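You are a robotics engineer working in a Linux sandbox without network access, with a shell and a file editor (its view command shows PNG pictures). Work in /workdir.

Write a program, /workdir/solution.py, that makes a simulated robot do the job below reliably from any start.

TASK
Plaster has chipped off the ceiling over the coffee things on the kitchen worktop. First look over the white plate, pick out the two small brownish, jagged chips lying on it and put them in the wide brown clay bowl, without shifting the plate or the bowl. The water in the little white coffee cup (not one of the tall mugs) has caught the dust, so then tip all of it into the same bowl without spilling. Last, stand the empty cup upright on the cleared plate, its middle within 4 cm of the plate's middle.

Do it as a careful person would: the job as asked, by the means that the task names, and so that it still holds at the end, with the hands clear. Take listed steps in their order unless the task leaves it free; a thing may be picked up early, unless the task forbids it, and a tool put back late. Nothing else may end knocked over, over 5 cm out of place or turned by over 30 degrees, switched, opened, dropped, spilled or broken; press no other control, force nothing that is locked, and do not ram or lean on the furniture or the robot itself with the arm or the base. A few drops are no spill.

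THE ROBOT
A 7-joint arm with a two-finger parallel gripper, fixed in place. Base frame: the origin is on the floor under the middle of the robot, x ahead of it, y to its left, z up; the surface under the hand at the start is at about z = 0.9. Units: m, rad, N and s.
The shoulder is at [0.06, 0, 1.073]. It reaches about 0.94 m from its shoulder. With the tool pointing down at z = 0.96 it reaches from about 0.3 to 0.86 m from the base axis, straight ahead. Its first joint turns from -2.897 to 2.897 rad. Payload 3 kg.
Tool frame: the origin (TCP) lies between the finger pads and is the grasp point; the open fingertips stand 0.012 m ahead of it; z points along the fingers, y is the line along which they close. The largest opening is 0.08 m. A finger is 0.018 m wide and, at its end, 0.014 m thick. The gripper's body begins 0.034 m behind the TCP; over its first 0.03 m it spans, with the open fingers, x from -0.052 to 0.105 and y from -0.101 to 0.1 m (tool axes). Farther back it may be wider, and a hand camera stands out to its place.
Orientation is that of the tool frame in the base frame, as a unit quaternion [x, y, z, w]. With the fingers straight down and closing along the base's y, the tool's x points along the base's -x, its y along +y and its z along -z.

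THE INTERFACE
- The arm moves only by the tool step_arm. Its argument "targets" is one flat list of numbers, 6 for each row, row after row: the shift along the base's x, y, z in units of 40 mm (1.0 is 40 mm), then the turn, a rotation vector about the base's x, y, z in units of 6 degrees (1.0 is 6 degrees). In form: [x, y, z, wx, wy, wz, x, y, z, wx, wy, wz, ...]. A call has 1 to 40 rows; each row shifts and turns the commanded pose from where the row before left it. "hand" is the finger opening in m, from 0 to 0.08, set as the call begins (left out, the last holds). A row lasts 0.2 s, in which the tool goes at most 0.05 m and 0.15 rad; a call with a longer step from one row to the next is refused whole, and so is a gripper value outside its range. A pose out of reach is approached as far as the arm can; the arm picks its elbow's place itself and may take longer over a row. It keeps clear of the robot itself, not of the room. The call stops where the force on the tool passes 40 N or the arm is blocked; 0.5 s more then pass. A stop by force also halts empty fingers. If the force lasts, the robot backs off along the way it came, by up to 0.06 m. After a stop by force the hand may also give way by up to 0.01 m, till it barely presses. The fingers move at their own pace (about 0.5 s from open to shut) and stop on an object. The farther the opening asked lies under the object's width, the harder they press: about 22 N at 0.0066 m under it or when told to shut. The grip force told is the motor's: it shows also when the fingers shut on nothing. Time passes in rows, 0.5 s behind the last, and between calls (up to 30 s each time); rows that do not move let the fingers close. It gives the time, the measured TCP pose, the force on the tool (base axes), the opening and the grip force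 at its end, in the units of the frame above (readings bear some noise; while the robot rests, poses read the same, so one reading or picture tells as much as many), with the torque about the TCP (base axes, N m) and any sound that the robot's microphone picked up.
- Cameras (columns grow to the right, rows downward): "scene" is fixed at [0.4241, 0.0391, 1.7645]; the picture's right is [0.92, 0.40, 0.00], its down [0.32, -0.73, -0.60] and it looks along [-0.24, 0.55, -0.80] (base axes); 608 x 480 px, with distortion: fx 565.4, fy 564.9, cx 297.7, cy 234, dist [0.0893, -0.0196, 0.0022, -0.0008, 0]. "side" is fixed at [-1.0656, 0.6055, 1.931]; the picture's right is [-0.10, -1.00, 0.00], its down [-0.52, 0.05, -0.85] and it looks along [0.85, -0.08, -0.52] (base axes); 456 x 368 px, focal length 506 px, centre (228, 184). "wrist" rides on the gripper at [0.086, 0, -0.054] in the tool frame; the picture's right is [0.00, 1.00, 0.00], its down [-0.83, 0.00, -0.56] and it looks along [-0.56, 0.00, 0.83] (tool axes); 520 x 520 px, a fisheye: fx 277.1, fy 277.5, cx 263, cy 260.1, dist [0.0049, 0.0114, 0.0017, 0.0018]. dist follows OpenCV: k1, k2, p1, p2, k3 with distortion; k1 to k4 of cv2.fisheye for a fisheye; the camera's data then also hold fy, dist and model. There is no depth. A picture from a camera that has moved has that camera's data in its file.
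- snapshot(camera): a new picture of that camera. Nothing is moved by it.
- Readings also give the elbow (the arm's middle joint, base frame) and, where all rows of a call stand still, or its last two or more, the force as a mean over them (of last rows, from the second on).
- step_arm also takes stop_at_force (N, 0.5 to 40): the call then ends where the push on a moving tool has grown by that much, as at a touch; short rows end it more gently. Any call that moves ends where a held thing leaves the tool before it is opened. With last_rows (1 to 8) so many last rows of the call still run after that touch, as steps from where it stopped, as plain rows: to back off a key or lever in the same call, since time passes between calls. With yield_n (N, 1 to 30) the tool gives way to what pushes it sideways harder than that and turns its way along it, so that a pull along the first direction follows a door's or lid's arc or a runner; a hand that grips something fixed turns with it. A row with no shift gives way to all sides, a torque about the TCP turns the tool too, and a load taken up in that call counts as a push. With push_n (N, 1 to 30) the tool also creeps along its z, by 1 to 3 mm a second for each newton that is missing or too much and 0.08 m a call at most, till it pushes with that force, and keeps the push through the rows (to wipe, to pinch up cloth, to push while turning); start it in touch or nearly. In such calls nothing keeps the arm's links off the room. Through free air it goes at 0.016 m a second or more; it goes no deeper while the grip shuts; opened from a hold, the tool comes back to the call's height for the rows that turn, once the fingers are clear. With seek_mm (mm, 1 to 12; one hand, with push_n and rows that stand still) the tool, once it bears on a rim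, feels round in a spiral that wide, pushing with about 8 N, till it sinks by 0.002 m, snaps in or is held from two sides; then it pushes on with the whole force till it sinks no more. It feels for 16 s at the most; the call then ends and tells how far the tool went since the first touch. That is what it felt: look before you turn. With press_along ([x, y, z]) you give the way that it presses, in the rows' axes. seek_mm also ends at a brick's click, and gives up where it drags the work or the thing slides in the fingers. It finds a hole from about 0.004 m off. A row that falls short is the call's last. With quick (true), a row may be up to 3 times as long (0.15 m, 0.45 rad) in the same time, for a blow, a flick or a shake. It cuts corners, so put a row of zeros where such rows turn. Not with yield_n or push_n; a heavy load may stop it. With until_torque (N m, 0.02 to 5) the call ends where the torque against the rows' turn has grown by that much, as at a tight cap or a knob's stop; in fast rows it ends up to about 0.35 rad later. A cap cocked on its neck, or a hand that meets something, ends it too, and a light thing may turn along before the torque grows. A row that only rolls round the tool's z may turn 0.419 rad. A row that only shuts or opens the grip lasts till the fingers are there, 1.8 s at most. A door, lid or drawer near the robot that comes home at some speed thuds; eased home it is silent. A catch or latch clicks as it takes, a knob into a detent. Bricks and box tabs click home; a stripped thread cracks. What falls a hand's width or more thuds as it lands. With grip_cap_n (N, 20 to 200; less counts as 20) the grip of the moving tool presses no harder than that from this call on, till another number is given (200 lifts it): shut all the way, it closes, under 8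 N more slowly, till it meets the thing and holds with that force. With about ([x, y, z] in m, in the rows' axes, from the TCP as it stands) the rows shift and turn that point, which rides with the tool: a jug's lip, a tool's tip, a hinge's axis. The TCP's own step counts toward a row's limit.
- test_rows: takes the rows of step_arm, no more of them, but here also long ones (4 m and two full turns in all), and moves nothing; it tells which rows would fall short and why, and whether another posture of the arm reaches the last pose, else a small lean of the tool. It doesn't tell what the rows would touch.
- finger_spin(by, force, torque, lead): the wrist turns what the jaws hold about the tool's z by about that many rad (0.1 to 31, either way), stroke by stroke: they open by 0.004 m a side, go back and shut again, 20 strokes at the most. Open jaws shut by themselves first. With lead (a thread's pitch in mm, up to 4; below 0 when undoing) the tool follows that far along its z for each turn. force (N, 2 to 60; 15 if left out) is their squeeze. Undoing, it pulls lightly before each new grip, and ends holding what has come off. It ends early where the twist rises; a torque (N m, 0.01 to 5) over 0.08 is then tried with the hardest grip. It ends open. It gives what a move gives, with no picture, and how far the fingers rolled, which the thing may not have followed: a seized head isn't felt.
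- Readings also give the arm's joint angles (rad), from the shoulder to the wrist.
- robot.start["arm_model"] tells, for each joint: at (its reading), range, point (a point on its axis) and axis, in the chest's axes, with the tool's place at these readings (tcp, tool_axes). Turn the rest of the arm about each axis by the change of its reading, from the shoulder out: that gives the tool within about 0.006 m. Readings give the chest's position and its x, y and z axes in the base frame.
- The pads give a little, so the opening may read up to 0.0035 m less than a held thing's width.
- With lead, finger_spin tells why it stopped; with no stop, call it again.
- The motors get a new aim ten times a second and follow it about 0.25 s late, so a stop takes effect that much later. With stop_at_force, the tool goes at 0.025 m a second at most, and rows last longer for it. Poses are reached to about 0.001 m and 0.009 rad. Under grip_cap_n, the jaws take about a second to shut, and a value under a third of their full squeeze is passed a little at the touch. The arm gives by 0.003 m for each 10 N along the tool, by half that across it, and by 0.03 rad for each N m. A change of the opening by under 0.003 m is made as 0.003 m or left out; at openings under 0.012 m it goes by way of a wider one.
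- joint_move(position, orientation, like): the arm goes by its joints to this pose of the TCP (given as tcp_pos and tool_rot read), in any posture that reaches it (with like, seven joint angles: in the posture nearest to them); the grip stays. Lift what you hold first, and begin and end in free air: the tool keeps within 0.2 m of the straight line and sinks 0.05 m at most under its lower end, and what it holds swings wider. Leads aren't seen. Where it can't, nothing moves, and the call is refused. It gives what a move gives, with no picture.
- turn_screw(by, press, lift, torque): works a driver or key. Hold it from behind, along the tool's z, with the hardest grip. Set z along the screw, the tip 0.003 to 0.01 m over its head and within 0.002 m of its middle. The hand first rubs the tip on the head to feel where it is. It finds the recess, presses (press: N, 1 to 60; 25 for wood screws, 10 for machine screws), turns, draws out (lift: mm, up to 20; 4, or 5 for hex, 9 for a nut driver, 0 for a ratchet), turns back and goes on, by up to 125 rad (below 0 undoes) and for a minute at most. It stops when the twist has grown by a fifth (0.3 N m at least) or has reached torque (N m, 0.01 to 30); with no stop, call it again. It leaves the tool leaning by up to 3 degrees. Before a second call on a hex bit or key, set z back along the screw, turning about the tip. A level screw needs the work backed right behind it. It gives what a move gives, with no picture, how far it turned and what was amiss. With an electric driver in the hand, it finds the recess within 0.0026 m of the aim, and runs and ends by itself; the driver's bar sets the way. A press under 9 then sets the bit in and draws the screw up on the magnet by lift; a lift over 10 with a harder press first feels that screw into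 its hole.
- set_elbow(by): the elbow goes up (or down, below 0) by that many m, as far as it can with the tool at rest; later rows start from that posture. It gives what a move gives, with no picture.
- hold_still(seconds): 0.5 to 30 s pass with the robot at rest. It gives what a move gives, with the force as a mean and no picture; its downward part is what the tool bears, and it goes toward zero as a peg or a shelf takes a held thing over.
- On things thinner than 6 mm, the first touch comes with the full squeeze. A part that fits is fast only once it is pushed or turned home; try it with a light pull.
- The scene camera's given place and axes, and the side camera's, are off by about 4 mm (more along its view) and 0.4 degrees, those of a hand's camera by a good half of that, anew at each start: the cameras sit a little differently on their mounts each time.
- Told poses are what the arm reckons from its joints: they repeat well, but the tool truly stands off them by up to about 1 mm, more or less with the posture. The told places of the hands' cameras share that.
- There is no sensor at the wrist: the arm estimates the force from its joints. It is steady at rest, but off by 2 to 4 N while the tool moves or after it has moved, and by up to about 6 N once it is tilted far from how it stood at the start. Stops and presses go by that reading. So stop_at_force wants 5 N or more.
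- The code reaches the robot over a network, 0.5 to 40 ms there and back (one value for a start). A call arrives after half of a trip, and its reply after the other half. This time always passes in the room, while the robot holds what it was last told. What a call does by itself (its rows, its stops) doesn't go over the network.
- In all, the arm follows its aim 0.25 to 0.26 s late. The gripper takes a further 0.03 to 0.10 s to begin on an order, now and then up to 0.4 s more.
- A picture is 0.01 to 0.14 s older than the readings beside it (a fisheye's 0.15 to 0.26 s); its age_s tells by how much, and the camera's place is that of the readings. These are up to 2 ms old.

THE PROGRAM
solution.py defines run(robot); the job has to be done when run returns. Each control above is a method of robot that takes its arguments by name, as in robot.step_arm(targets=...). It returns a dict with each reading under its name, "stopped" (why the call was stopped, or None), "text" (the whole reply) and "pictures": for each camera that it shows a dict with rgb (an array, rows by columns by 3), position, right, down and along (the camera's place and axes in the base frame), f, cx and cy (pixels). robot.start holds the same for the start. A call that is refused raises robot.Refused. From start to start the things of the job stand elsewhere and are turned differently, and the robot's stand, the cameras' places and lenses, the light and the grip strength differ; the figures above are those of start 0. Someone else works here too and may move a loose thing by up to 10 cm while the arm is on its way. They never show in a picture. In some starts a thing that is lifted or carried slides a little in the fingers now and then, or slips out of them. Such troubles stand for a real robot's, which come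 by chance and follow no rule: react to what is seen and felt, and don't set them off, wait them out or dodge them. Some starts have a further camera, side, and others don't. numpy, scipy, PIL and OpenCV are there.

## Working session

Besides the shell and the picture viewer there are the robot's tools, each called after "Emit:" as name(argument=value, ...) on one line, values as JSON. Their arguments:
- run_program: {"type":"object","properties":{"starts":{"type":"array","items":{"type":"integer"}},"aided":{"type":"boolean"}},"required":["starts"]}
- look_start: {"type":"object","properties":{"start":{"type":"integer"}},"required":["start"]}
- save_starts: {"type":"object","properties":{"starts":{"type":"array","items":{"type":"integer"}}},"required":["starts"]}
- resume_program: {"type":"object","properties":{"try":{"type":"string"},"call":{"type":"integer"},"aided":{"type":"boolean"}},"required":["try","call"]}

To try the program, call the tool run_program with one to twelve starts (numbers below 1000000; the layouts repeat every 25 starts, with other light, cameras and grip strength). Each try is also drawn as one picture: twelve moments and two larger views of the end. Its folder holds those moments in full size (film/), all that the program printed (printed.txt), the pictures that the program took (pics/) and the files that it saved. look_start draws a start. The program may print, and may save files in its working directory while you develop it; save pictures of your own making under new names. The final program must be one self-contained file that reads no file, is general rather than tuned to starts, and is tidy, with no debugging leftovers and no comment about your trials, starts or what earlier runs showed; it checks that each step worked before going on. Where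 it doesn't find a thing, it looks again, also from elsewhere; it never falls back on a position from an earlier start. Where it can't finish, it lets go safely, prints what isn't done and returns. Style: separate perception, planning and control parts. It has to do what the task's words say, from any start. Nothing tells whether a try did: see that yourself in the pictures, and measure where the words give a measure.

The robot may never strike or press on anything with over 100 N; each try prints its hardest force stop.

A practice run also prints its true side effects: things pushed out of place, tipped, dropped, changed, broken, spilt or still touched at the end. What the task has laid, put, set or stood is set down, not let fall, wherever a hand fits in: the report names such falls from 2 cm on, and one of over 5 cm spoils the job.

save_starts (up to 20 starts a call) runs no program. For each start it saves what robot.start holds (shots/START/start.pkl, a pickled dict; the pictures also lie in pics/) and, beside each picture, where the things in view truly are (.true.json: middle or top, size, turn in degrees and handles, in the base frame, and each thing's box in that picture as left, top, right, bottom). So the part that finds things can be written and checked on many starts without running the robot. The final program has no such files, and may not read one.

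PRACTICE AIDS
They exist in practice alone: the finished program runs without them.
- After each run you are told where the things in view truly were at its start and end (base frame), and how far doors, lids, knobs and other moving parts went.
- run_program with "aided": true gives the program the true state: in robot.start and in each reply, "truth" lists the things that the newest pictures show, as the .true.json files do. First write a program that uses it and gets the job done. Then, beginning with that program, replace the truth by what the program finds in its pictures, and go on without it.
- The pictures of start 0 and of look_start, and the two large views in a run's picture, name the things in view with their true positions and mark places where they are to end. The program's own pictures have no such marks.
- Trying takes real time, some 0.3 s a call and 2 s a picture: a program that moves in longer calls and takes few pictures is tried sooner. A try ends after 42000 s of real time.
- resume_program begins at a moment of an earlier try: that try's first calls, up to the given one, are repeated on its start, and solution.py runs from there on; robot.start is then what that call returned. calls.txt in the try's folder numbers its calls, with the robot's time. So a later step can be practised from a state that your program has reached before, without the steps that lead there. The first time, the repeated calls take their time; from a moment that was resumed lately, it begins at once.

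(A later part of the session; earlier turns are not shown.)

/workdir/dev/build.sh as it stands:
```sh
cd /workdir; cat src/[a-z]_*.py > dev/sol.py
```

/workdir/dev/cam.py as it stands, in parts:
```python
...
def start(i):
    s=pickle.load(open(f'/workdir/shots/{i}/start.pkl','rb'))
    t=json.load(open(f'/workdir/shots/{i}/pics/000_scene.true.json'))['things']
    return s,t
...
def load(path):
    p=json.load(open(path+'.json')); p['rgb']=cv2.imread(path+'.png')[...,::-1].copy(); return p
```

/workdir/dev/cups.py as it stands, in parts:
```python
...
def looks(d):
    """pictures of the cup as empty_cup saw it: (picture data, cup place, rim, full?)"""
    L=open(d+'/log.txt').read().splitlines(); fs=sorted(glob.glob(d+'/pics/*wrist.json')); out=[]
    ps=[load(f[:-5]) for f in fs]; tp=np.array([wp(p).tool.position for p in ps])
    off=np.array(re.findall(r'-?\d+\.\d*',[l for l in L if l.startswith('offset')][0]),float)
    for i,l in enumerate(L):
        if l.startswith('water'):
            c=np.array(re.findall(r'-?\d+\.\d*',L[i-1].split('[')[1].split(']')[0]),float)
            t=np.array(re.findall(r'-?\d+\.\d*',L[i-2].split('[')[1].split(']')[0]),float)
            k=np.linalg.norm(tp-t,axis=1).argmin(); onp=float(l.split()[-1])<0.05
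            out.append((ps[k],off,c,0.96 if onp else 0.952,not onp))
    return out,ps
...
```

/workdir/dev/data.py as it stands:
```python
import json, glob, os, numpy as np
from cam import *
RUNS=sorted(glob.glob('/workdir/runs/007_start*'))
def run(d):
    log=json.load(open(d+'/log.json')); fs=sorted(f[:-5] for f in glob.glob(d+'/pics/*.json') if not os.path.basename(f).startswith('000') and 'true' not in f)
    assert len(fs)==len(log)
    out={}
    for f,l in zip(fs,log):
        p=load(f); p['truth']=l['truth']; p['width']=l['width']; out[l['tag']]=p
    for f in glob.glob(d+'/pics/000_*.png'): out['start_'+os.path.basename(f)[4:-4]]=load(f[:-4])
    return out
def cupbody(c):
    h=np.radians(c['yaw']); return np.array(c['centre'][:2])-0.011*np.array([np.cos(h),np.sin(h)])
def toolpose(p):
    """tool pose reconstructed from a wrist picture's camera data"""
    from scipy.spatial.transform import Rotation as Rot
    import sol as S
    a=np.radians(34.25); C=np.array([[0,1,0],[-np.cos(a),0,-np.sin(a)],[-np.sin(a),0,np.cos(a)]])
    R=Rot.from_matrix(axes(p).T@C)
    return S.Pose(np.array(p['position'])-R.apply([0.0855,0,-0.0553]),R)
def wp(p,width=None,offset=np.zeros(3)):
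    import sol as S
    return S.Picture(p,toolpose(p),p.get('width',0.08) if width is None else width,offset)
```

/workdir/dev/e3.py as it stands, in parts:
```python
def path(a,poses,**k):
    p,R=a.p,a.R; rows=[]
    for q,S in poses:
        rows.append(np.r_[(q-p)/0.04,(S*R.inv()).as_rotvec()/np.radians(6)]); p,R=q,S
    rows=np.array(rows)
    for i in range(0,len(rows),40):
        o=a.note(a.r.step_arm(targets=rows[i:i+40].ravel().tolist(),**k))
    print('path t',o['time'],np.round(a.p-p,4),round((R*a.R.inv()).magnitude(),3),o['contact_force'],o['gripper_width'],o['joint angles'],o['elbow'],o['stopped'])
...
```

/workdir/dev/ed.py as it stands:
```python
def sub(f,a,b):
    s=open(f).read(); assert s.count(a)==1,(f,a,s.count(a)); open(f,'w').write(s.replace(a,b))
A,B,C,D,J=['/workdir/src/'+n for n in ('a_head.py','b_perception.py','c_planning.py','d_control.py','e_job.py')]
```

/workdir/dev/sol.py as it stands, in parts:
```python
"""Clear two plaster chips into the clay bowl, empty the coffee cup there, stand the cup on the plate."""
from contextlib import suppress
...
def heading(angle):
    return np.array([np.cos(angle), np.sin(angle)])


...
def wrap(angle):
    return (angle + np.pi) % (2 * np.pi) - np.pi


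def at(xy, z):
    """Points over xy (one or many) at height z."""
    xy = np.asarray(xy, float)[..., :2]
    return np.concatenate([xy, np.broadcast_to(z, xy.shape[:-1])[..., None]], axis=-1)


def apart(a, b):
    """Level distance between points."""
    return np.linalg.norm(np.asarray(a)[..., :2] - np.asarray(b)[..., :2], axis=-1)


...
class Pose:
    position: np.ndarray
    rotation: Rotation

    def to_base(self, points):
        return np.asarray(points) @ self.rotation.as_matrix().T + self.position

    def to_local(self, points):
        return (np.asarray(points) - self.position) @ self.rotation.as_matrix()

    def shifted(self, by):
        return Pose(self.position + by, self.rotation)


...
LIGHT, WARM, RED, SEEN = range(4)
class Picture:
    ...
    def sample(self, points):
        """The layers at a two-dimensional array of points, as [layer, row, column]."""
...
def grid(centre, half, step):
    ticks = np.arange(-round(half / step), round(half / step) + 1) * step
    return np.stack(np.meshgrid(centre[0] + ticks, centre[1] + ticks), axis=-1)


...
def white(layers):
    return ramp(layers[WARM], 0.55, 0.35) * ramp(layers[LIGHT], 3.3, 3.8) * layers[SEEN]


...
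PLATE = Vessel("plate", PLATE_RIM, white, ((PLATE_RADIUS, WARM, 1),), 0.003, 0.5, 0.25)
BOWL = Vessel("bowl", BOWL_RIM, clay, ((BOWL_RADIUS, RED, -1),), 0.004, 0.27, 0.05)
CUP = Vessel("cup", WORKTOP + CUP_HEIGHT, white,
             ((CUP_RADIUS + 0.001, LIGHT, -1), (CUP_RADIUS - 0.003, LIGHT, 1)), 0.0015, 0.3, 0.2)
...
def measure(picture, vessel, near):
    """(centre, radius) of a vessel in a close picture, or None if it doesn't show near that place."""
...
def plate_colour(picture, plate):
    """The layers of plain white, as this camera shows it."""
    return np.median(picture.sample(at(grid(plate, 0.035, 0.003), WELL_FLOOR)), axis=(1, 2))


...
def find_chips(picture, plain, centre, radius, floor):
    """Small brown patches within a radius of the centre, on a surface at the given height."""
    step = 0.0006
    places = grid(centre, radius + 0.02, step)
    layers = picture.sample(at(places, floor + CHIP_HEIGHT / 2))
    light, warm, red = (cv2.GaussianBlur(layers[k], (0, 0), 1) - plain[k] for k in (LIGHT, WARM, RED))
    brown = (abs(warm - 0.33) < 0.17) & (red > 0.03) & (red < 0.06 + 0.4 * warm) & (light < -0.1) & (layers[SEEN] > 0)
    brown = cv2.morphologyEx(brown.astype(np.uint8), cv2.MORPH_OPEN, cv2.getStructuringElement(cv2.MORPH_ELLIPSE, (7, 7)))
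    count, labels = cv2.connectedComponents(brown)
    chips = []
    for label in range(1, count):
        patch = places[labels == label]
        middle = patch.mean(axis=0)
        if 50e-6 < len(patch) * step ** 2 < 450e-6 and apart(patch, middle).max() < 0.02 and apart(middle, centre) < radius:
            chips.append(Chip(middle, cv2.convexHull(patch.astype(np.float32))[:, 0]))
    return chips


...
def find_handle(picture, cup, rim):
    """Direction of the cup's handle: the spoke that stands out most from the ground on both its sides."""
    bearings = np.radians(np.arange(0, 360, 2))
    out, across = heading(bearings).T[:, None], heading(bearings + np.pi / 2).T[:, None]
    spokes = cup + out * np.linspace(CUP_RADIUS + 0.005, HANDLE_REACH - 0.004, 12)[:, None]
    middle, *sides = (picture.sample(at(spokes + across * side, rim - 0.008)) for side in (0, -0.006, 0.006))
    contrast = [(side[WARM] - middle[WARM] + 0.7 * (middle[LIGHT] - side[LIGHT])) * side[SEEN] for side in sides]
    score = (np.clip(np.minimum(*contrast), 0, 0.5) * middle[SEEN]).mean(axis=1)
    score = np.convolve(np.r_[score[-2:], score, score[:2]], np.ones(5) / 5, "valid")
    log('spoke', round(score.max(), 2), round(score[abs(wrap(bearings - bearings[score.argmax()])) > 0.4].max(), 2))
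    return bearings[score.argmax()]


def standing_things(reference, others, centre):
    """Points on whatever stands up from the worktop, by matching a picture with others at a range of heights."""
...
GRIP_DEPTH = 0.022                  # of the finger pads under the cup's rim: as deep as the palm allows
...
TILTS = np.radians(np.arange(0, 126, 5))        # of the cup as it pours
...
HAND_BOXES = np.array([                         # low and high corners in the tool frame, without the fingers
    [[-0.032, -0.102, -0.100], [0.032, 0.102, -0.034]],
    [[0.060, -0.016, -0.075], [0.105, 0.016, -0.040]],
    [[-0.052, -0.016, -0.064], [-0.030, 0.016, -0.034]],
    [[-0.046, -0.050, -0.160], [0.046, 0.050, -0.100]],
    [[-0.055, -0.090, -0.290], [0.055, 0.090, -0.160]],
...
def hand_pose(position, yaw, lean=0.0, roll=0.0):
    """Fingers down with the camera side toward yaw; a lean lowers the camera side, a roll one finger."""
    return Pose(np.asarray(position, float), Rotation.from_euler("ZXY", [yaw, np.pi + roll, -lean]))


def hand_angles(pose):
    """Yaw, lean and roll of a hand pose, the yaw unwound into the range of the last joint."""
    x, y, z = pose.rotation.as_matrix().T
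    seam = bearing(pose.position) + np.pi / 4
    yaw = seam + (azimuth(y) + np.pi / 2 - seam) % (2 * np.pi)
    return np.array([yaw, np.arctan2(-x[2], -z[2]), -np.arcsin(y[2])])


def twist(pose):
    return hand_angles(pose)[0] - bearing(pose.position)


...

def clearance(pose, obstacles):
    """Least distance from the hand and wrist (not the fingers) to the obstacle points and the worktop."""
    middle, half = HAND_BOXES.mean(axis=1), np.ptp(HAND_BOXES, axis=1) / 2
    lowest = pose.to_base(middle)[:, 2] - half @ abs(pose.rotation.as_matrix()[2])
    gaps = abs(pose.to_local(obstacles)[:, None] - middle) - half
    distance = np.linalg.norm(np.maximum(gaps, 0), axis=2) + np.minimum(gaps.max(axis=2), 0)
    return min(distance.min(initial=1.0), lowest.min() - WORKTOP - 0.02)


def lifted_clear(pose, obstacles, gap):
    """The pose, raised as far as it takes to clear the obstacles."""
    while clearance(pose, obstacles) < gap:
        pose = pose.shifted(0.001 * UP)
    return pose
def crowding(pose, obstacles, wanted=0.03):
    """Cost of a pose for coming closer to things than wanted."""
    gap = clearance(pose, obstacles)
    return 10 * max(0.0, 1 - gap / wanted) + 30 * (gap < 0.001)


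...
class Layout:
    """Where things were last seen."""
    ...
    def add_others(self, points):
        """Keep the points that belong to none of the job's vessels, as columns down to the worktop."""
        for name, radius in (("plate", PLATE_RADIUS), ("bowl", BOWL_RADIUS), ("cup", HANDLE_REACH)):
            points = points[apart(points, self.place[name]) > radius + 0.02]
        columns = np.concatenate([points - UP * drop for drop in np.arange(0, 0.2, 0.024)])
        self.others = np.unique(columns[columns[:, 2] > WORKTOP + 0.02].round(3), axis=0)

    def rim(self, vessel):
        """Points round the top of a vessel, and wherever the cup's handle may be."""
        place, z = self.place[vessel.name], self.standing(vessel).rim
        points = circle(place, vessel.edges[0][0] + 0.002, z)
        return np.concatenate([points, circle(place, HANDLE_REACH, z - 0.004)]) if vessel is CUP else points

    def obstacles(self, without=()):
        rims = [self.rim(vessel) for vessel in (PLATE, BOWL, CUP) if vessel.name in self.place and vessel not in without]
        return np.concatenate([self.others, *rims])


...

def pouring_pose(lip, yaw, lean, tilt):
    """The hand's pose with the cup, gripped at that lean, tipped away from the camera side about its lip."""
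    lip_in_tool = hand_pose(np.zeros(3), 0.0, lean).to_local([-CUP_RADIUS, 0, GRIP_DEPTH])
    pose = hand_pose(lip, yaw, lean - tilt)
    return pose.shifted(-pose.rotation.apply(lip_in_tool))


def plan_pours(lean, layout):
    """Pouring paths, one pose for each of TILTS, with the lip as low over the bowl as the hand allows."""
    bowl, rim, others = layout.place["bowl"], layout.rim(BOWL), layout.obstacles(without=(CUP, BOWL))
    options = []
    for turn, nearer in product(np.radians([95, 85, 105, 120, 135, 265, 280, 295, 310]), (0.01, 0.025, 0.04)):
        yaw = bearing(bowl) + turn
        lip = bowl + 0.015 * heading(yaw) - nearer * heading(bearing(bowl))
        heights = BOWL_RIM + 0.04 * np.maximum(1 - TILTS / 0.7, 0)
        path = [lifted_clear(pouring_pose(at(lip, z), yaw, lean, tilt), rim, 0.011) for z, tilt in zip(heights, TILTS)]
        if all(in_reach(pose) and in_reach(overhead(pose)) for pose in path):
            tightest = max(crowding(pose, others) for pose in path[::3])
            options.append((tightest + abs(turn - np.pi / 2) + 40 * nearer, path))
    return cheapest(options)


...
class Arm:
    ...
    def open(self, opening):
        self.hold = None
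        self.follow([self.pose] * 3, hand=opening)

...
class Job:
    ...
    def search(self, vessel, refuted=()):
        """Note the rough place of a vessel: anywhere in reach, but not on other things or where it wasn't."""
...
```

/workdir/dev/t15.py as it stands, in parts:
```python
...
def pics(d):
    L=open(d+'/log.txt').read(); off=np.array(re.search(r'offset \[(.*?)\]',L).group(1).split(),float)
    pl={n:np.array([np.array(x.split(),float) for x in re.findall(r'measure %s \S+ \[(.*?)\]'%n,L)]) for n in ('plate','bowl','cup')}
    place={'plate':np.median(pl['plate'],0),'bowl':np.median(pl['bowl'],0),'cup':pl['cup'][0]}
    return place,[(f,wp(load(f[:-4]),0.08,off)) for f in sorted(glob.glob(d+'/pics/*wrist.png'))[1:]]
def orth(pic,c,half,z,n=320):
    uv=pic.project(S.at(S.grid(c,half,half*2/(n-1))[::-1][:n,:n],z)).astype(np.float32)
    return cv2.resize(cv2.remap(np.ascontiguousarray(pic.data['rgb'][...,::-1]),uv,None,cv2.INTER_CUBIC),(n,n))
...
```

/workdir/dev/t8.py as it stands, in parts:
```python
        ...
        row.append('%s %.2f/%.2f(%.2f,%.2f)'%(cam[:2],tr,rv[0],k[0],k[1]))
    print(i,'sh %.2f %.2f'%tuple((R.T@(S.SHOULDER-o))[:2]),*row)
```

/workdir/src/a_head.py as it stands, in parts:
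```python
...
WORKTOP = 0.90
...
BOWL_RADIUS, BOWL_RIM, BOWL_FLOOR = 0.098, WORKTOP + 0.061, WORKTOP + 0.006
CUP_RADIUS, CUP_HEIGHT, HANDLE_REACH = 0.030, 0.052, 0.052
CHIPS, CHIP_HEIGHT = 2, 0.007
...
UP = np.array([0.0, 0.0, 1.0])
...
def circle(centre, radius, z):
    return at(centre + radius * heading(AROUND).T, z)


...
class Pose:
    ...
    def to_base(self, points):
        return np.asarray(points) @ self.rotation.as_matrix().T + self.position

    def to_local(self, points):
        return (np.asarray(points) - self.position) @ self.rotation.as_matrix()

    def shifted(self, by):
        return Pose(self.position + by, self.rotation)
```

View /workdir/v/a.png

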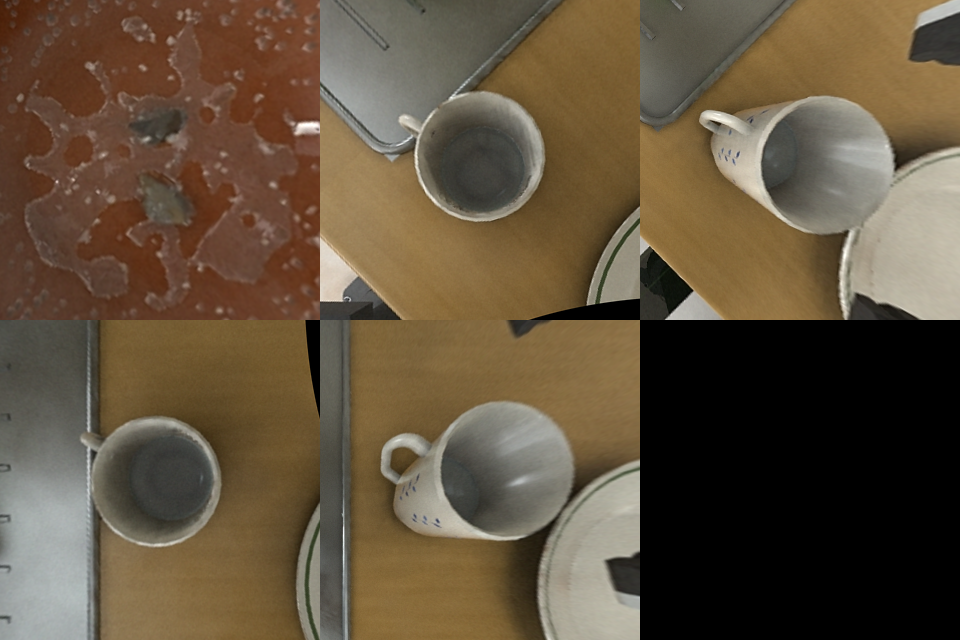

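```bash
cd /workdir/dev; cat > t16.py <<'EOF'
import sys,glob,re,pickle,numpy as np,cv2
sys.path.insert(0,'.')
import sol as S
from data import *
S.log=lambda *a:None
out=[]
for d in sorted(glob.glob('../runs/*_start*')):
    s=int(re.search(r'start(\d+)',d).group(1)); st,t=start(s%25)
    c=[a for a in t if a['name']=='coffee cup']
    if not c: 
        c=[a for k in range(s%25,100,25) for cam in ('scene','side','wrist') for a in json.load(open(f'../shots/{k}/pics/000_{cam}.true.json'))['things'] if a['name']=='coffee cup']
    c=c[0]; body=cupbody(c); n=0
    for f in sorted(glob.glob(d+'/pics/*wrist.json'))[1:]:
        p=json.load(open(f))
        if S.apart(p['position'],body)>0.06 or not 1.07<p['position'][2]<1.12: continue
        pic=wp(load(f[:-5]))
        if abs(S.hand_angles(pic.tool)[1])>0.05: continue
        r=S.measure(pic,S.CUP,body)
        if r is None or S.apart(r[0],body)>0.006: continue
        out.append((d.split('/')[-1],f,r[0],np.radians(c['yaw']))); n+=1
        if n>=2 or not d.startswith('../runs/007'): break
pickle.dump(out,open('cups.pkl','wb')); print(len(out))
for name,f,c,yaw in out:
    v=[]; S.log=lambda *a:v.append(a); h=S.find_handle(wp(load(f[:-5])),c,0.952); print(name[-12:].replace('_start','/'),round(np.degrees(S.wrap(h-yaw))),'%.2f %.2f'%v[0][1:],end=' | ')
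EOF
python3 t16.py
```

```text
43
005/16 -1 0.36 0.03 | 006/16 -1 0.36 0.03 | 007/100 0 0.30 0.04 | 007/102 -1 0.30 0.05 | 007/103 -1 0.30 0.11 | 007/107 0 0.23 0.05 | 007/108 0 0.31 0.05 | 007/111 1 0.38 0.09 | 007/115 1 0.18 0.05 | 007/118 1 0.31 0.09 | 007/121 -1 0.28 0.09 | 007/122 2 0.32 0.06 | 007/124 1 0.31 0.03 | 008/200 0 0.36 0.04 | 015/324 1 0.28 0.11 | 017/300 2 0.33 0.03 | 017/305 0 0.39 0.03 | 017/316 -1 0.39 0.04 | 017/324 1 0.26 0.09 | 018/401 2 0.17 0.04 | 018/402 -3 0.33 0.06 | 018/403 -1 0.28 0.12 | 018/404 1 0.29 0.05 | 018/406 1 0.30 0.03 | 018/407 0 0.30 0.05 | 018/408 0 0.31 0.02 | 018/409 -1 0.37 0.05 | 018/410 0 0.39 0.09 | 018/411 -1 0.28 0.07 | 018/412 -1 0.37 0.11 | 018/413 -1 0.38 0.03 | 026/404 1 0.29 0.05 | 026/407 0 0.30 0.04 | 026/508 0 0.31 0.04 | 044/500 2 0.30 0.02 | 044/514 -2 0.34 0.04 | 044/515 -1 0.07 0.06 | 044/517 1 0.07 0.04 | 044/518 1 0.32 0.04 | 044/519 0 0.31 0.07 | 044/520 0 0.28 0.02 | 044/521 -1 0.35 0.05 | 044/523 0 0.29 0.06 | 
```

```bash
cd /workdir/dev; cat > t17.py <<'EOF'
import sys,pickle,numpy as np,itertools
sys.path.insert(0,'.')
import sol as S
from sol import *
from data import wp,load
D=[(n,wp(load(f[:-5])),c,y) for n,f,c,y in pickle.load(open('cups.pkl','rb'))]
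bearings=np.radians(np.arange(0,360,2)); out,across=heading(bearings).T[:,None],heading(bearings+np.pi/2).T[:,None]
def score(pic,cup,r0,r1,w,mode,clip,drop=0.008):
    spokes=cup+out*np.linspace(r0,r1,12)[:,None]
    middle,*sides=(pic.sample(at(spokes+across*s,0.952-drop)) for s in (0,-w,w))
    dw=[(s[WARM]-middle[WARM])*s[SEEN] for s in sides]; dl=[(middle[LIGHT]-s[LIGHT])*s[SEEN] for s in sides]
    if mode==0: c=np.minimum(*[a+0.7*b for a,b in zip(dw,dl)])
    if mode==1: c=np.minimum(*[np.hypot(a,0.7*b) for a,b in zip(dw,dl)])
    if mode==2: c=np.minimum(*[np.hypot(a,0.7*b) for a,b in zip(dw,dl)])*white(middle)
    if mode==3: c=(np.maximum(np.minimum(*dw),0)+np.maximum(-np.maximum(*dw),0)+0.7*np.maximum(np.minimum(*dl),0))*white(middle)
    if mode==4: c=np.minimum(*[np.hypot(2*a,0.7*b) for a,b in zip(dw,dl)])*white(middle)
    if mode==5: c=np.minimum(*[np.abs(a)+0.5*np.maximum(b,0) for a,b in zip(dw,dl)])*white(middle)
    s=(np.clip(c,0,clip)*middle[SEEN]).mean(axis=1)
    return np.convolve(np.r_[s[-2:],s,s[:2]],np.ones(5)/5,'valid')
R=[]
for (r0,r1),w,mode,clip in itertools.product(((0.035,0.048),(0.034,0.043),(0.033,0.041)),(0.004,0.005,0.006),range(6),(0.15,0.3,0.5)):
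    q=[]
    for n,pic,c,y in D:
        s=score(pic,c,r0,r1,w,mode,clip); near=abs(wrap(bearings-y))<0.3
        q.append(s[near].max()/(s[~near].max()+1e-3))
    q=np.array(q); R.append((q.min(),np.sort(q)[:4].round(2),D[q.argmin()][0],r0,r1,w,mode,clip))
for r in sorted(R,key=lambda r:-r[0])[:12]: print(r[1:])
print([r[1:] for r in R if r[3:]==(0.035,0.048,0.006,0,0.5)])
EOF
python3 t17.py
```

```text
(array([2.26, 2.38, 2.61, 3.08]), '044_start515', 0.035, 0.048, 0.006, 3, 0.5)
(array([2.08, 2.2 , 2.34, 2.58]), '018_start403', 0.035, 0.048, 0.005, 3, 0.5)
(array([2.06, 2.31, 2.44, 2.53]), '018_start412', 0.035, 0.048, 0.006, 3, 0.3)
(array([1.78, 1.99, 2.14, 2.14]), '007_start103', 0.035, 0.048, 0.004, 3, 0.5)
(array([1.74, 1.92, 1.98, 2.33]), '007_start103', 0.034, 0.043, 0.006, 3, 0.3)
(array([1.74, 1.84, 2.24, 2.59]), '007_start103', 0.034, 0.043, 0.005, 3, 0.5)
(array([1.73, 1.9 , 2.31, 2.46]), '044_start515', 0.034, 0.043, 0.006, 3, 0.5)
(array([1.68, 1.74, 1.79, 1.91]), '044_start515', 0.035, 0.048, 0.004, 0, 0.5)
(array([1.67, 2.07, 2.3 , 2.32]), '018_start412', 0.035, 0.048, 0.005, 3, 0.3)
(array([1.66, 1.75, 2.09, 2.35]), '018_start412', 0.034, 0.043, 0.005, 3, 0.3)
(array([1.61, 2.01, 2.04, 2.08]), '018_start412', 0.035, 0.048, 0.006, 3, 0.15)
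(array([1.59, 1.64, 2.01, 2.06]), '044_start515', 0.035, 0.048, 0.005, 0, 0.3)
[(array([1.24, 1.92, 2.34, 2.67]), '044_start515', 0.035, 0.048, 0.006, 0, 0.5)]
```

```bash
cd /workdir/dev; python3 - <<'EOF'
from ed import *
sub(B,'''    contrast = [(side[WARM] - middle[WARM] + 0.7 * (middle[LIGHT] - side[LIGHT])) * side[SEEN] for side in sides]
    score = (np.clip(np.minimum(*contrast), 0, 0.5) * middle[SEEN]).mean(axis=1)
''','''    steps = np.array([(middle - side) * side[SEEN] for side in sides])
    ridge, groove = np.maximum(steps.min(axis=0), 0), np.maximum(-steps.max(axis=0), 0)
    score = np.minimum((ridge[WARM] + groove[WARM] + 0.7 * ridge[LIGHT]) * white(middle), 0.5).mean(axis=1)
''')
sub(B,'''the spoke that stands out most from the ground on both its sides.''','''the white spoke that stands out most from the ground on both its sides.''')
EOF
sh build.sh; python3 t16.py | cut -c1-1500; echo; cat > t18.py <<'EOF'
from t15 import *
ims=[]
for s in (515,):
    d='../runs/044_start%d'%s; place,P=pics(d)
    pl=[p for f,p in P if abs(S.apart(p.tool.position,place['plate'])-0.03)<0.005][1]; plain=S.plate_colour(pl,place['plate']); print(plain)
    for f,p in P:
        if abs(S.apart(p.tool.position,place['bowl'])-0.015)<0.005 and abs(p.tool.position[2]-1.03)<.003:
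            ch=S.find_chips(p,plain,place['bowl'],0.07,S.BOWL_FLOOR); print(f[-13:],[c.centre-place['bowl'] for c in ch])
            ims.append(orth(p,place['bowl'],0.05,0.91))
            L=p.sample(S.at(S.grid(place['bowl'],0.05,0.1/319)[::-1][:320,:320],0.91))-plain[:,None,None]
            ims.append(cv2.resize(np.clip(np.dstack([L[0]*80+200,L[1]*200,L[2]*300]),0,255).astype(np.uint8),(320,320)))
            if '065' in f: print(L[:3,100:230:10,150].round(2))
cv2.imwrite('../v/a.png',np.hstack(ims[:4]))
EOF
python3 t18.py
```

```text
43
005/16 -1 0.35 0.03 | 006/16 -1 0.35 0.03 | 007/100 0 0.29 0.03 | 007/102 -1 0.30 0.04 | 007/103 -1 0.30 0.11 | 007/107 -2 0.23 0.05 | 007/108 0 0.29 0.04 | 007/111 1 0.38 0.07 | 007/115 1 0.20 0.05 | 007/118 1 0.29 0.09 | 007/121 -1 0.29 0.09 | 007/122 2 0.30 0.05 | 007/124 1 0.30 0.01 | 008/200 0 0.33 0.03 | 015/324 -1 0.27 0.07 | 017/300 0 0.32 0.03 | 017/305 0 0.38 0.02 | 017/316 -1 0.39 0.04 | 017/324 -1 0.25 0.06 | 018/401 0 0.18 0.03 | 018/402 -3 0.32 0.02 | 018/403 -1 0.28 0.12 | 018/404 1 0.29 0.03 | 018/406 1 0.27 0.02 | 018/407 0 0.29 0.05 | 018/408 0 0.30 0.00 | 018/409 -1 0.38 0.03 | 018/410 0 0.38 0.10 | 018/411 1 0.29 0.05 | 018/412 -1 0.36 0.11 | 018/413 -1 0.37 0.02 | 026/404 1 0.29 0.02 | 026/407 0 0.28 0.04 | 026/508 0 0.30 0.03 | 044/500 0 0.31 0.00 | 044/514 -2 0.33 0.04 | 044/515 1 0.14 0.06 | 044/517 1 0.10 0.03 | 044/518 1 0.33 0.04 | 044/519 0 0.30 0.06 | 044/520 0 0.28 0.00 | 044/521 -1 0.34 0.04 | 044/523 0 0.31 0.06 | 

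[5.1326647  0.11424822 0.02261861 1.        ]
046_wrist.png [array([0.00114093, 0.01268705])]
065_wrist.png [array([ 0.00055084, -0.01663361]), array([0.00064552, 0.01273655])]
[[-1.33 -1.39 -1.16 -1.24 -1.18 -1.01 -0.98 -1.04 -1.12 -0.72 -0.65 -0.61
  -0.7 ]
 [ 1.02  0.87  0.38  0.39  0.7   0.81  0.84  0.82  0.8   0.33  0.32  0.29
   0.31]
 [ 0.53  0.44  0.2   0.23  0.38  0.47  0.48  0.47  0.44  0.13  0.12  0.12
   0.14]]
163_wrist.png []
```

View /workdir/v/a.png

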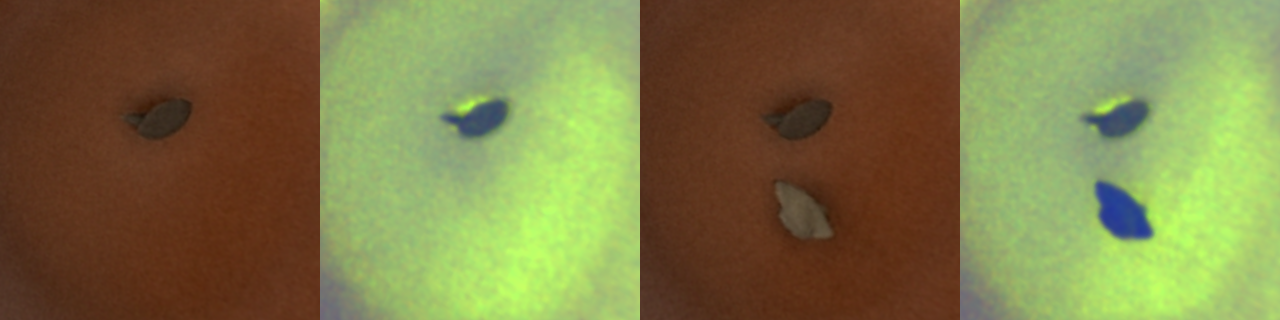

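```bash
cd /workdir/dev; cat > t19.py <<'EOF'
from t15 import *
import inspect
src=inspect.getsource(S.find_chips)
def variant(slack):
    ns=dict(vars(S)); exec(src.replace('0.06 + 0.4','%s + 0.4'%slack),ns); return ns['find_chips']
V={k:variant(k) for k in (0.045,0.06,0.08,0.10,0.12)}
for d in sorted(glob.glob('../runs/044*')+glob.glob('../runs/026*')+glob.glob('../runs/018*')+glob.glob('../runs/017*')):
    try: place,P=pics(d)
    except Exception as e: continue
    pl=[p for f,p in P if abs(S.apart(p.tool.position,place['plate'])-0.03)<0.012 and p.tool.position[2]<1.05][1]; plain=S.plate_colour(pl,place['plate'])
    B=[p for f,p in P if abs(S.apart(p.tool.position,place['bowl'])-0.015)<0.004 and abs(p.tool.position[2]-1.03)<.003 and abs(S.hand_angles(p.tool)[1])<0.1]
    Q=[p for f,p in P if abs(S.apart(p.tool.position,place['plate'])-0.03)<0.004 and abs(p.tool.position[2]-1.03)<.003][:3]
    print(d[-12:],[''.join(str(len(v(p,plain,place['bowl'],0.07,S.BOWL_FLOOR))) for p in B[:-1]) for v in V.values()],[''.join(str(len(v(p,plain,place['plate'],0.095,S.WELL_FLOOR))) for p in Q) for v in V.values()])
EOF
python3 t19.py
```

```text
017_start300 ['11', '12', '12', '12', '12'] ['210', '210', '210', '210', '210']
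017_start305 ['11', '12', '12', '12', '22'] ['210', '210', '210', '210', '210']
017_start316 ['12', '12', '12', '13', '13'] ['10', '10', '10', '10', '10']
017_start324 ['002', '012', '012', '012', '123'] ['210', '210', '210', '210', '210']
018_start401 ['011', '012', '012', '012', '012'] ['10', '10', '10', '10', '10']
018_start402 ['00012', '00012', '00012', '00012', '00012'] ['111', '111', '111', '111', '111']
018_start403 ['11', '12', '12', '12', '12'] ['210', '210', '210', '210', '210']
018_start404 ['012', '012', '012', '012', '012'] ['210', '210', '210', '210', '210']
018_start406 ['011', '012', '012', '012', '023'] ['210', '210', '210', '210', '210']
018_start407 ['111', '112', '112', '112', '112'] ['211', '211', '211', '211', '211']
018_start408 ['011', '012', '012', '012', '012'] ['210', '210', '210', '210', '210']
018_start409 ['12', '12', '12', '12', '12'] ['210', '210', '210', '210', '210']
018_start410 ['12', '12', '12', '12', '12'] ['210', '210', '210', '210', '210']
018_start411 ['11', '12', '12', '12', '12'] ['210', '210', '210', '210', '210']
018_start412 ['011', '011', '011', '011', '011'] ['210', '210', '210', '210', '210']
018_start413 ['011', '012', '012', '012', '012'] ['210', '210', '210', '210', '210']
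026_start404 ['011', '012', '012', '012', '012'] ['210', '210', '210', '210', '210']
026_start407 ['11', '12', '12', '12', '12'] ['210', '210', '210', '210', '210']
026_start508 ['11', '12', '12', '12', '12'] ['210', '210', '210', '210', '210']
044_start500 ['011', '012', '012', '012', '012'] ['210', '210', '210', '210', '210']
044_start514 ['12', '12', '12', '12', '12'] ['210', '210', '210', '210', '210']
044_start515 ['01', '12', '12', '12', '12'] ['210', '210', '210', '210', '210']
044_start517 ['11', '12', '12', '12', '12'] ['210', '210', '210', '210', '210']
044_start518 ['012', '012', '012', '012', '012'] ['210', '210', '210', '210', '210']
044_start519 ['11', '12', '12', '12', '12'] ['210', '210', '210', '210', '210']
044_start520 ['1', '1', '1', '1', '1'] ['210', '210', '210', '210', '210']
044_start521 ['011', '012', '012', '012', '012'] ['210', '210', '210', '210', '210']
044_start523 ['001', '012', '012', '012', '012'] ['221', '221', '221', '221', '221']
```

```bash
cd /workdir/dev; python3 - <<'EOF'
from ed import *
sub(B,'red < 0.06 + 0.4','red < 0.075 + 0.4')
EOF
grep -v "^  rows" ../runs/044_start521/log.txt | cut -c1-130 | sed -n '9,200p' | grep -v -E "spoke|tint|water|measure plate"
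```

```text
quick False 3.8000000000000043
measure bowl 0.46 [0.4693 0.4878] 0.0981 0.9
in bowl 0 on plate [array([0.1819, 0.46  ]), array([0.2439, 0.5003])]
chip [0.1819 0.46  ] twist 125.04325760263097 angles [200.1621  -0.       0.    ] open 0.023906993748493956 z 0.92 gap 0.033999999
touch 0.4
release [0.4693 0.4878 0.931 ] [199.9977  -0.      -0.    ]
measure bowl 0.36 [0.4689 0.4868] 0.0977 0.76
measure bowl 0.44 [0.469  0.4869] 0.098 0.82
in bowl 1 on plate [array([0.2437, 0.5   ])]
chip [0.2437 0.5   ] twist 125.01385206800435 angles [194.8266   0.0874  -0.0556] open 0.022048059878972265 z 0.920073733189175 ga
touch 0.6
release [0.487  0.4689 0.931 ] [192.6784  -0.      -0.    ]
measure bowl 0.39 [0.4685 0.4865] 0.0975 0.7
measure bowl 0.43 [0.469  0.4867] 0.098 0.81
in bowl 2 on plate []
measure cup 0.72 [0.0305 0.6588] 0.0307 1.0
handle 352.0 grasp [347.5651  12.      -0.    ] twist 255.00000000000003 gap 0.027295176493487578
measure cup 0.49 [0.0319 0.6568] 0.0315 0.77
EVENT cup slid
set down 17.3
measure cup 0.71 [0.0171 0.6631] 0.0309 0.97
handle 346.0 grasp [338.7044  12.      -0.    ] twist 244.99999999999997 gap 0.02726116017265916
measure cup 0.5 [0.017  0.6622] 0.0317 0.8
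measure bowl 0.16 [0.4704 0.4867] 0.0975 0.56
pour twist 131.77026765166477 0 0.011520612855474361
EVENT cup slid
set down -0.7
measure cup 0.69 [0.0213 0.6623] 0.0307 0.99
handle 340.0 grasp [338.3409  12.      -0.    ] twist 245.00000000000003 gap 0.027295176493487578
measure cup 0.49 [0.0214 0.6606] 0.0317 0.94
EVENT cup slid
set down 15.4
measure cup 0.71 [0.0125 0.6683] 0.0308 1.0
handle 336.0 grasp [334.0633  12.      -0.    ] twist 239.99999999999997 gap 0.02723918512405009
measure cup 0.5 [0.012  0.6672] 0.0316 0.89
measure bowl 0.22 [0.4672 0.4846] 0.0979 0.59
pour twist 90.88231382397572 0 0.011333191936656623
measure bowl 0.06 [0.4658 0.4855] 0.0975 0.46
tipped 
set down -0.5
measure cup 0.62 [0.2111 0.4829] 0.0304 1.0
measure bowl 0.31 [0.4644 0.4856] 0.098 0.88
bowl 
```

```bash
cd /workdir/dev; grep -n -B9 -A7 "pour twist 131" ../runs/044_start521/log.txt | cut -c1-230; grep -B2 -A4 "pour twist 90" ../runs/044_start521/log.txt | cut -c1-230
```

```text
86-handle 346.0 grasp [338.7044  12.      -0.    ] twist 244.99999999999997 gap 0.02726116017265916
87-  rows 5 [0.0171, 0.6627, 1.0302] err [ 0.  -0.4  0.2] F [1.4, 0.1, 0.5] w 0.0796 0.1 q [1.365, 0.356, 0.257, 1.733, 0.122, 0.988, -1.234] el [0.0769, 0.1849, 1.3412] 
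88-  rows 4 [0.0173, 0.6631, 0.9804] err [ 0.2 -0.   0.4] F [1.3, -0.1, -0.5] w 0.0796 0.2 q [1.396, 0.405, 0.223, 1.794, 0.14, 0.867, -1.253] el [0.076, 0.1992, 1.3321] 
89-measure cup 0.5 [0.017  0.6622] 0.0317 0.8
90-  rows 18 [0.0168, 0.6631, 0.9299] err [-0.3 -0.  -0.1] F [0.7, 0.0, 0.3] w 0.0796 0.2 q [1.395, 0.48, 0.229, 1.819, 0.122, 0.777, -1.264] el [0.0801, 0.2171, 1.3159] 
91-  rows 6 [0.0168, 0.6631, 0.9297] err [ 0.   0.  -0.2] F [0.8, 0.2, 0.7] w 0.0569 28.5 q [1.391, 0.48, 0.232, 1.822, 0.126, 0.771, -1.269] el [0.0801, 0.2171, 1.3159] 
92-  rows 9 [0.0166, 0.6631, 1.0302] err [-0.2  0.   0.2] F [0.2, 0.5, 0.1] w 0.0569 28.0 q [1.363, 0.354, 0.26, 1.74, 0.126, 0.977, -1.236] el [0.0771, 0.1848, 1.342] 
93-  rows 39 [0.3988, 0.4527, 1.0296] err [ 0.4  0.5 -0.4] F [1.1, 0.0, 2.0] w 0.0569 29.2 q [1.045, 0.037, -0.084, 2.175, -0.215, 0.806, 1.014] el [0.113, 0.0769, 1.386] 
94-measure bowl 0.16 [0.4704 0.4867] 0.0975 0.56
95:pour twist 131.77026765166477 0 0.011520612855474361
96-  rows 3 [0.3979, 0.4524, 1.0304] err [-0.5  0.2  0.4] F [0.8, 0.0, 1.7] w 0.0569 28.4 q [1.045, 0.033, -0.084, 2.178, -0.215, 0.808, 1.014] el [0.1121, 0.077, 1.3859] 
97-  rows 6 [0.3993, 0.4521, 0.981] err [ 0.9 -0.1  2. ] F [2.7, -0.9, 4.8] w 0.0549 28.7 q [1.035, 0.106, -0.08, 2.222, -0.248, 0.691, 1.056] el [0.125, 0.0958, 1.3779] 
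98-EVENT cup slid
99-  rows 6 [0.3986, 0.452, 1.0282] err [-0.7 -0.1 -1.8] F [0.5, -0.9, -0.4] w 0.0549 28.9 q [1.031, 0.037, -0.068, 2.178, -0.229, 0.805, 1.03] el [0.1129, 0.0782, 1.3861] 
100-  rows 39 [0.0171, 0.6634, 1.0295] err [ 0.3  0.3 -0.5] F [0.9, -1.2, -0.7] w 0.0549 28.8 q [1.288, 0.363, 0.346, 1.74, 0.086, 0.974, -1.213] el [0.0851, 0.1849, 1.3411] 
101-  rows 55 [0.0167, 0.6633, 0.933] err [-0.1  0.2  0.3] F [1.7, -1.3, -0.3] w 0.0549 28.3 q [1.29, 0.489, 0.344, 1.822, 0.049, 0.775, -1.218] el [0.0931, 0.2161, 1.316] 
102-  rows 55 [0.0172, 0.6631, 0.929] err [ 0.4  0.  11.3] F [2.7, -1.2, 1.4] w 0.0549 29.0 q [1.29, 0.492, 0.344, 1.826, 0.045, 0.761, -1.218] el [0.094, 0.217, 1.3149] stopped in row 8: the force on the tool changed by as much a
  rows 23 [0.4274, 0.5044, 1.0299] err [ 0.2 -0.5 -0.1] F [0.8, -1.4, -0.5] w 0.0556 29.1 q [1.192, 0.276, -0.216, 1.826, -0.173, 1.059, 1.679] el [0.137, 0.1451, 1.3551] 
measure bowl 0.22 [0.4672 0.4846] 0.0979 0.59
pour twist 90.88231382397572 0 0.011333191936656623
  rows 3 [0.4271, 0.5052, 1.0298] err [-0.1  0.3 -0.2] F [1.1, -1.4, -0.2] w 0.0556 28.9 q [1.192, 0.278, -0.215, 1.824, -0.173, 1.061, 1.681] el [0.1367, 0.1459, 1.3551] 
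  rows 6 [0.4272, 0.5052, 0.9792] err [0.  0.3 0.2] F [0.7, -0.8, 0.6] w 0.0556 28.6 q [1.182, 0.335, -0.208, 1.878, -0.173, 0.951, 1.698] el [0.1439, 0.16, 1.3448] 
measure bowl 0.06 [0.4658 0.4855] 0.0975 0.46
  rows 75 [0.4253, 0.5059, 0.9797] err [-0.2 -0.2 -0.1] F [0.4, -1.7, -1.5] w 0.0556 28.4 q [0.656, 0.482, 0.058, 1.749, 0.902, 1.358, 0.913] el [0.231, 0.1382, 1.315] 
```

```bash
cd /workdir/dev; sh build.sh; cat > t20.py <<'EOF'
from t15 import *
from sol import *
d='../runs/044_start521'; place,P=pics(d)
L=Layout(); L.place=dict(place); L.place['bowl']=np.array([0.469,0.4867])
V=[wp(load(f[:-4])) for f,p in P[:5]]
L.add_others(standing_things(V[-1],V[:-1],place['plate'])); print(len(L.others))
for lean in (11.6,11.8,12,12.2,12.4):
    for bowl in ([0.469,0.4867],[0.4704,0.4867]):
        L.place['bowl']=np.array(bowl); ps=plan_pours(np.radians(lean),L); others=L.obstacles(without=(CUP,BOWL))
        print(lean,bowl,[(round(np.degrees(twist(p[0]))),round(float(apart(p[0].position,bowl)),3),round(max(crowding(q,others) for q in p[::3]),1)) for p in ps[:4]])
L.place['bowl']=np.array([0.469,0.4867]);p=plan_pours(np.radians(12),L)[0]
for q,t in zip(p,TILTS): print(round(np.degrees(t)),q.position.round(3),round(clearance(q,L.others),3),round(clearance(q,L.rim(PLATE)),3),round(clearance(q,L.rim(BOWL)),3),round(clearance(q,np.empty((0,3))),3))
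print(sorted(apart(L.others,L.place['bowl']).round(3))[:10]); o=L.others; print(o[apart(o,L.place['bowl'])<0.27][:40])
EOF
python3 t20.py
```

```text
440
11.6 [0.469, 0.4867] [(91, 0.047, np.float64(6.2)), (81, 0.045, np.float64(6.2)), (101, 0.049, np.float64(6.2)), (132, 0.079, np.float64(4.6))]
11.6 [0.4704, 0.4867] [(91, 0.047, np.float64(6.2)), (81, 0.045, np.float64(6.2)), (101, 0.049, np.float64(6.2)), (132, 0.079, np.float64(4.6))]
11.8 [0.469, 0.4867] [(91, 0.047, np.float64(6.3)), (81, 0.045, np.float64(6.3)), (101, 0.049, np.float64(6.3)), (132, 0.079, np.float64(4.6))]
11.8 [0.4704, 0.4867] [(91, 0.047, np.float64(6.3)), (81, 0.045, np.float64(6.3)), (101, 0.049, np.float64(6.3)), (132, 0.079, np.float64(4.6))]
12 [0.469, 0.4867] [(132, 0.079, np.float64(4.3)), (91, 0.047, np.float64(6.3)), (81, 0.045, np.float64(6.3)), (101, 0.049, np.float64(6.3))]
12 [0.4704, 0.4867] [(132, 0.079, np.float64(4.3)), (91, 0.047, np.float64(6.3)), (81, 0.045, np.float64(6.3)), (101, 0.049, np.float64(6.3))]
12.2 [0.469, 0.4867] [(91, 0.047, np.float64(6.0)), (81, 0.045, np.float64(6.0)), (101, 0.049, np.float64(6.0)), (132, 0.079, np.float64(4.3))]
12.2 [0.4704, 0.4867] [(91, 0.047, np.float64(6.0)), (81, 0.045, np.float64(6.0)), (101, 0.049, np.float64(6.0)), (132, 0.079, np.float64(4.3))]
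12.4 [0.469, 0.4867] [(91, 0.047, np.float64(6.0)), (81, 0.045, np.float64(6.0)), (101, 0.049, np.float64(6.0)), (132, 0.079, np.float64(4.4))]
12.4 [0.4704, 0.4867] [(81, 0.045, np.float64(6.0)), (91, 0.047, np.float64(6.0)), (101, 0.049, np.float64(6.0)), (132, 0.079, np.float64(4.4))]
0 [0.398 0.452 0.979] 0.076 0.076 0.046 0.076
5 [0.397 0.452 0.977] 0.084 0.084 0.047 0.084
10 [0.395 0.452 0.975] 0.087 0.087 0.047 0.087
15 [0.394 0.452 0.973] 0.084 0.084 0.044 0.084
20 [0.393 0.452 0.971] 0.077 0.077 0.039 0.077
25 [0.392 0.452 0.969] 0.07 0.07 0.034 0.07
30 [0.391 0.452 0.967] 0.063 0.063 0.028 0.063
35 [0.391 0.452 0.965] 0.056 0.056 0.023 0.056
40 [0.391 0.452 0.964] 0.049 0.049 0.018 0.049
45 [0.392 0.452 0.967] 0.047 0.047 0.017 0.047
50 [0.392 0.452 0.97 ] 0.045 0.045 0.016 0.045
55 [0.393 0.452 0.973] 0.042 0.042 0.015 0.042
60 [0.394 0.452 0.976] 0.04 0.04 0.014 0.04
65 [0.396 0.452 0.979] 0.038 0.038 0.013 0.038
70 [0.398 0.452 0.982] 0.036 0.036 0.012 0.036
75 [0.399 0.452 0.985] 0.034 0.034 0.011 0.034
80 [0.402 0.452 0.99 ] 0.034 0.034 0.012 0.034
85 [0.404 0.453 0.993] 0.033 0.033 0.011 0.033
90 [0.406 0.453 0.997] 0.033 0.033 0.012 0.033
95 [0.409 0.453 1.007] 0.039 0.039 0.011 0.039
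100 [0.412 0.453 1.021] 0.051 0.051 0.011 0.051
105 [0.415 0.454 1.036] 0.046 0.046 0.011 0.046
110 [0.418 0.454 1.05 ] 0.035 0.035 0.011 0.035
115 [0.421 0.454 1.064] 0.026 0.026 0.012 0.026
120 [0.424 0.454 1.079] 0.017 0.017 0.012 0.017
125 [0.428 0.455 1.095] 0.011 0.011 0.011 0.011
[np.float64(0.222), np.float64(0.222), np.float64(0.222), np.float64(0.222), np.float64(0.222), np.float64(0.222), np.float64(0.222), np.float64(0.234), np.float64(0.234), np.float64(0.234)]
[[0.36  0.732 0.924]
 [0.36  0.732 0.948]
 [0.36  0.732 0.972]
 [0.36  0.732 0.996]
 [0.42  0.732 0.936]
 [0.42  0.732 0.96 ]
 [0.42  0.732 0.984]
 [0.42  0.732 1.008]
 [0.42  0.732 1.032]
 [0.42  0.732 1.056]
 [0.42  0.732 1.08 ]
 [0.42  0.744 0.936]
 [0.42  0.744 0.96 ]
 [0.42  0.744 0.984]
 [0.42  0.744 1.008]
 [0.42  0.744 1.032]
 [0.42  0.744 1.056]
 [0.42  0.744 1.08 ]
 [0.432 0.732 0.936]
 [0.432 0.732 0.96 ]
 [0.432 0.732 0.984]
 [0.432 0.732 1.008]
 [0.432 0.732 1.032]
 [0.432 0.732 1.056]
 [0.432 0.732 1.08 ]
 [0.444 0.72  0.936]
 [0.444 0.72  0.96 ]
 [0.444 0.72  0.984]
 [0.444 0.72  1.008]
 [0.444 0.72  1.032]
 [0.444 0.72  1.056]
 [0.444 0.72  1.08 ]
 [0.444 0.732 0.936]
 [0.444 0.732 0.96 ]
 [0.444 0.732 0.984]
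 [0.444 0.732 1.008]
 [0.444 0.732 1.032]
 [0.444 0.732 1.056]
 [0.444 0.732 1.08 ]
 [0.456 0.708 0.936]]
```

```bash
cd /workdir/dev; cat t9.py | head -50; python3 - <<'EOF'
from ed import *
sub(C,'''def clearance(pose, obstacles):
    """Least distance from the hand and wrist (not the fingers) to the obstacle points and the worktop."""
    middle, half = HAND_BOXES.mean(axis=1), np.ptp(HAND_BOXES, axis=1) / 2
    lowest = pose.to_base(middle)[:, 2] - half @ abs(pose.rotation.as_matrix()[2])
    gaps = abs(pose.to_local(obstacles)[:, None] - middle) - half
    distance = np.linalg.norm(np.maximum(gaps, 0), axis=2) + np.minimum(gaps.max(axis=2), 0)
    return min(distance.min(initial=1.0), lowest.min() - WORKTOP - 0.02)


def lifted_clear(pose, obstacles, gap):
    """The pose, raised as far as it takes to clear the obstacles."""
    while clearance(pose, obstacles) < gap:
''','''def clearance(pose, obstacles):
    """Least distance from the hand and wrist (not the fingers) to the obstacle points."""
    gaps = abs(pose.to_local(obstacles)[:, None] - HAND_BOXES.mean(axis=1)) - np.ptp(HAND_BOXES, axis=1) / 2
    distance = np.linalg.norm(np.maximum(gaps, 0), axis=2) + np.minimum(gaps.max(axis=2), 0)
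    return distance.min(initial=1.0)


def lifted_clear(pose, obstacles, gap):
    """The pose, raised as far as it takes for the hand and wrist to clear the worktop and the obstacles."""
    lowest = pose.to_base([corner for box in HAND_BOXES for corner in product(*box.T)])[:, 2].min()
    pose = pose.shifted(max(WORKTOP + 0.02 + gap - lowest, 0) * UP)
    while clearance(pose, obstacles) < gap:
''')
sub(C,'''def pouring_pose(lip, yaw, lean, tilt):
    """The hand's pose with the cup, gripped at that lean, tipped away from the camera side about its lip."""
    lip_in_tool = hand_pose(np.zeros(3), 0.0, lean).to_local([-CUP_RADIUS, 0, GRIP_DEPTH])
    pose = hand_pose(lip, yaw, lean - tilt)
    return pose.shifted(-pose.rotation.apply(lip_in_tool))
''','''def pouring_pose(lip, yaw, lean, tilt, bowl):
    """The hand's pose with the cup, gripped at that lean, tipped away from the camera side about its lip.

    It is raised where the cup's foot would come near the wall of the bowl.
    """
    in_tool = hand_pose(np.zeros(3), 0.0, lean).to_local
    pose = hand_pose(lip, yaw, lean - tilt)
    pose = pose.shifted(-pose.rotation.apply(in_tool([-CUP_RADIUS, 0, GRIP_DEPTH])))
    foot = pose.to_base(in_tool(circle(np.zeros(2), CUP_FOOT, GRIP_DEPTH - CUP_HEIGHT)))
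    wall = np.interp(apart(foot, bowl) ** 2, (0, BOWL_RADIUS ** 2), (BOWL_FLOOR, BOWL_RIM))
    return pose.shifted(max((wall + 0.008 - foot[:, 2]).max(), 0) * UP)
''')
sub(C,'''        path = [lifted_clear(pouring_pose(at(lip, z), yaw, lean, tilt), rim, 0.011) for z, tilt in zip(heights, TILTS)]
''','''        path = [lifted_clear(pouring_pose(at(lip, z), yaw, lean, tilt, bowl), rim, 0.011)
                for z, tilt in zip(heights, TILTS)]
''')
sub(A,'CUP_RADIUS, CUP_HEIGHT, HANDLE_REACH = 0.030, 0.052, 0.052','CUP_RADIUS, CUP_FOOT, CUP_HEIGHT, HANDLE_REACH = 0.030, 0.020, 0.052, 0.052')
EOF
sh build.sh
```

```text
import sol as S, glob
from cam import *
from data import cupbody, wp
S.log=lambda *a:None
OB=[(0.117,0.27,.039,.994),(-0.045,0.335,.039,.994),(-0.13,0.37,.039,.994),(0.045,0.37,.039,.994),(-0.185,0.285,.027,.966),(0.245,0.30,.06,1.10)]
p=load('../runs/031_start0/pics/013_wrist'); P=wp(p); pl=S.measure(P,S.PLATE,np.array([.21,.53]))[0]
CH=sorted(S.find_chips(P,S.plate_colour(P,pl),pl,.09,S.WELL_FLOOR),key=lambda c:c.centre[0])
for i in range(25):
    s,t=start(i); R,o=kitchen(t); g=lambda n:[a for a in t if a['name']==n]
    L=S.Layout(); L.place=dict(plate=o[:2],bowl=np.array(g('clay bowl')[0]['centre'][:2]),cup=cupbody(g('coffee cup')[0]))
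    L.add_others(np.concatenate([S.circle((R@[x,y,0]+o)[:2],r,z)[::4] for x,y,r,z in OB])); row=[]
    now=S.plan_over(o[:2],S.TRAVEL,S.plan_plate_views(o[:2])[1],L.others,0.03)[0]; ky=np.degrees(np.arctan2(R[1,0],R[0,0]))
    for c in CH:
        f=lambda q:(q-pl)@R[:2,:2].T+o[:2]
        ch=S.Chip(f(c.centre),f(c.outline)); pose,op=S.plan_chip_grasps(ch,.012,now,L)[0]; a=np.degrees(S.hand_angles(pose))
        row.append('y%d l%d tw%d o%.1f g%.0f sh%.0f'%((a[0]-ky)%180,a[1],np.degrees(S.twist(pose)),op*1e3,1e3*S.clearance(pose,L.obstacles()),1e3*S.apart(pose.position,ch.centre)))
    print(i,' | '.join(row))
```

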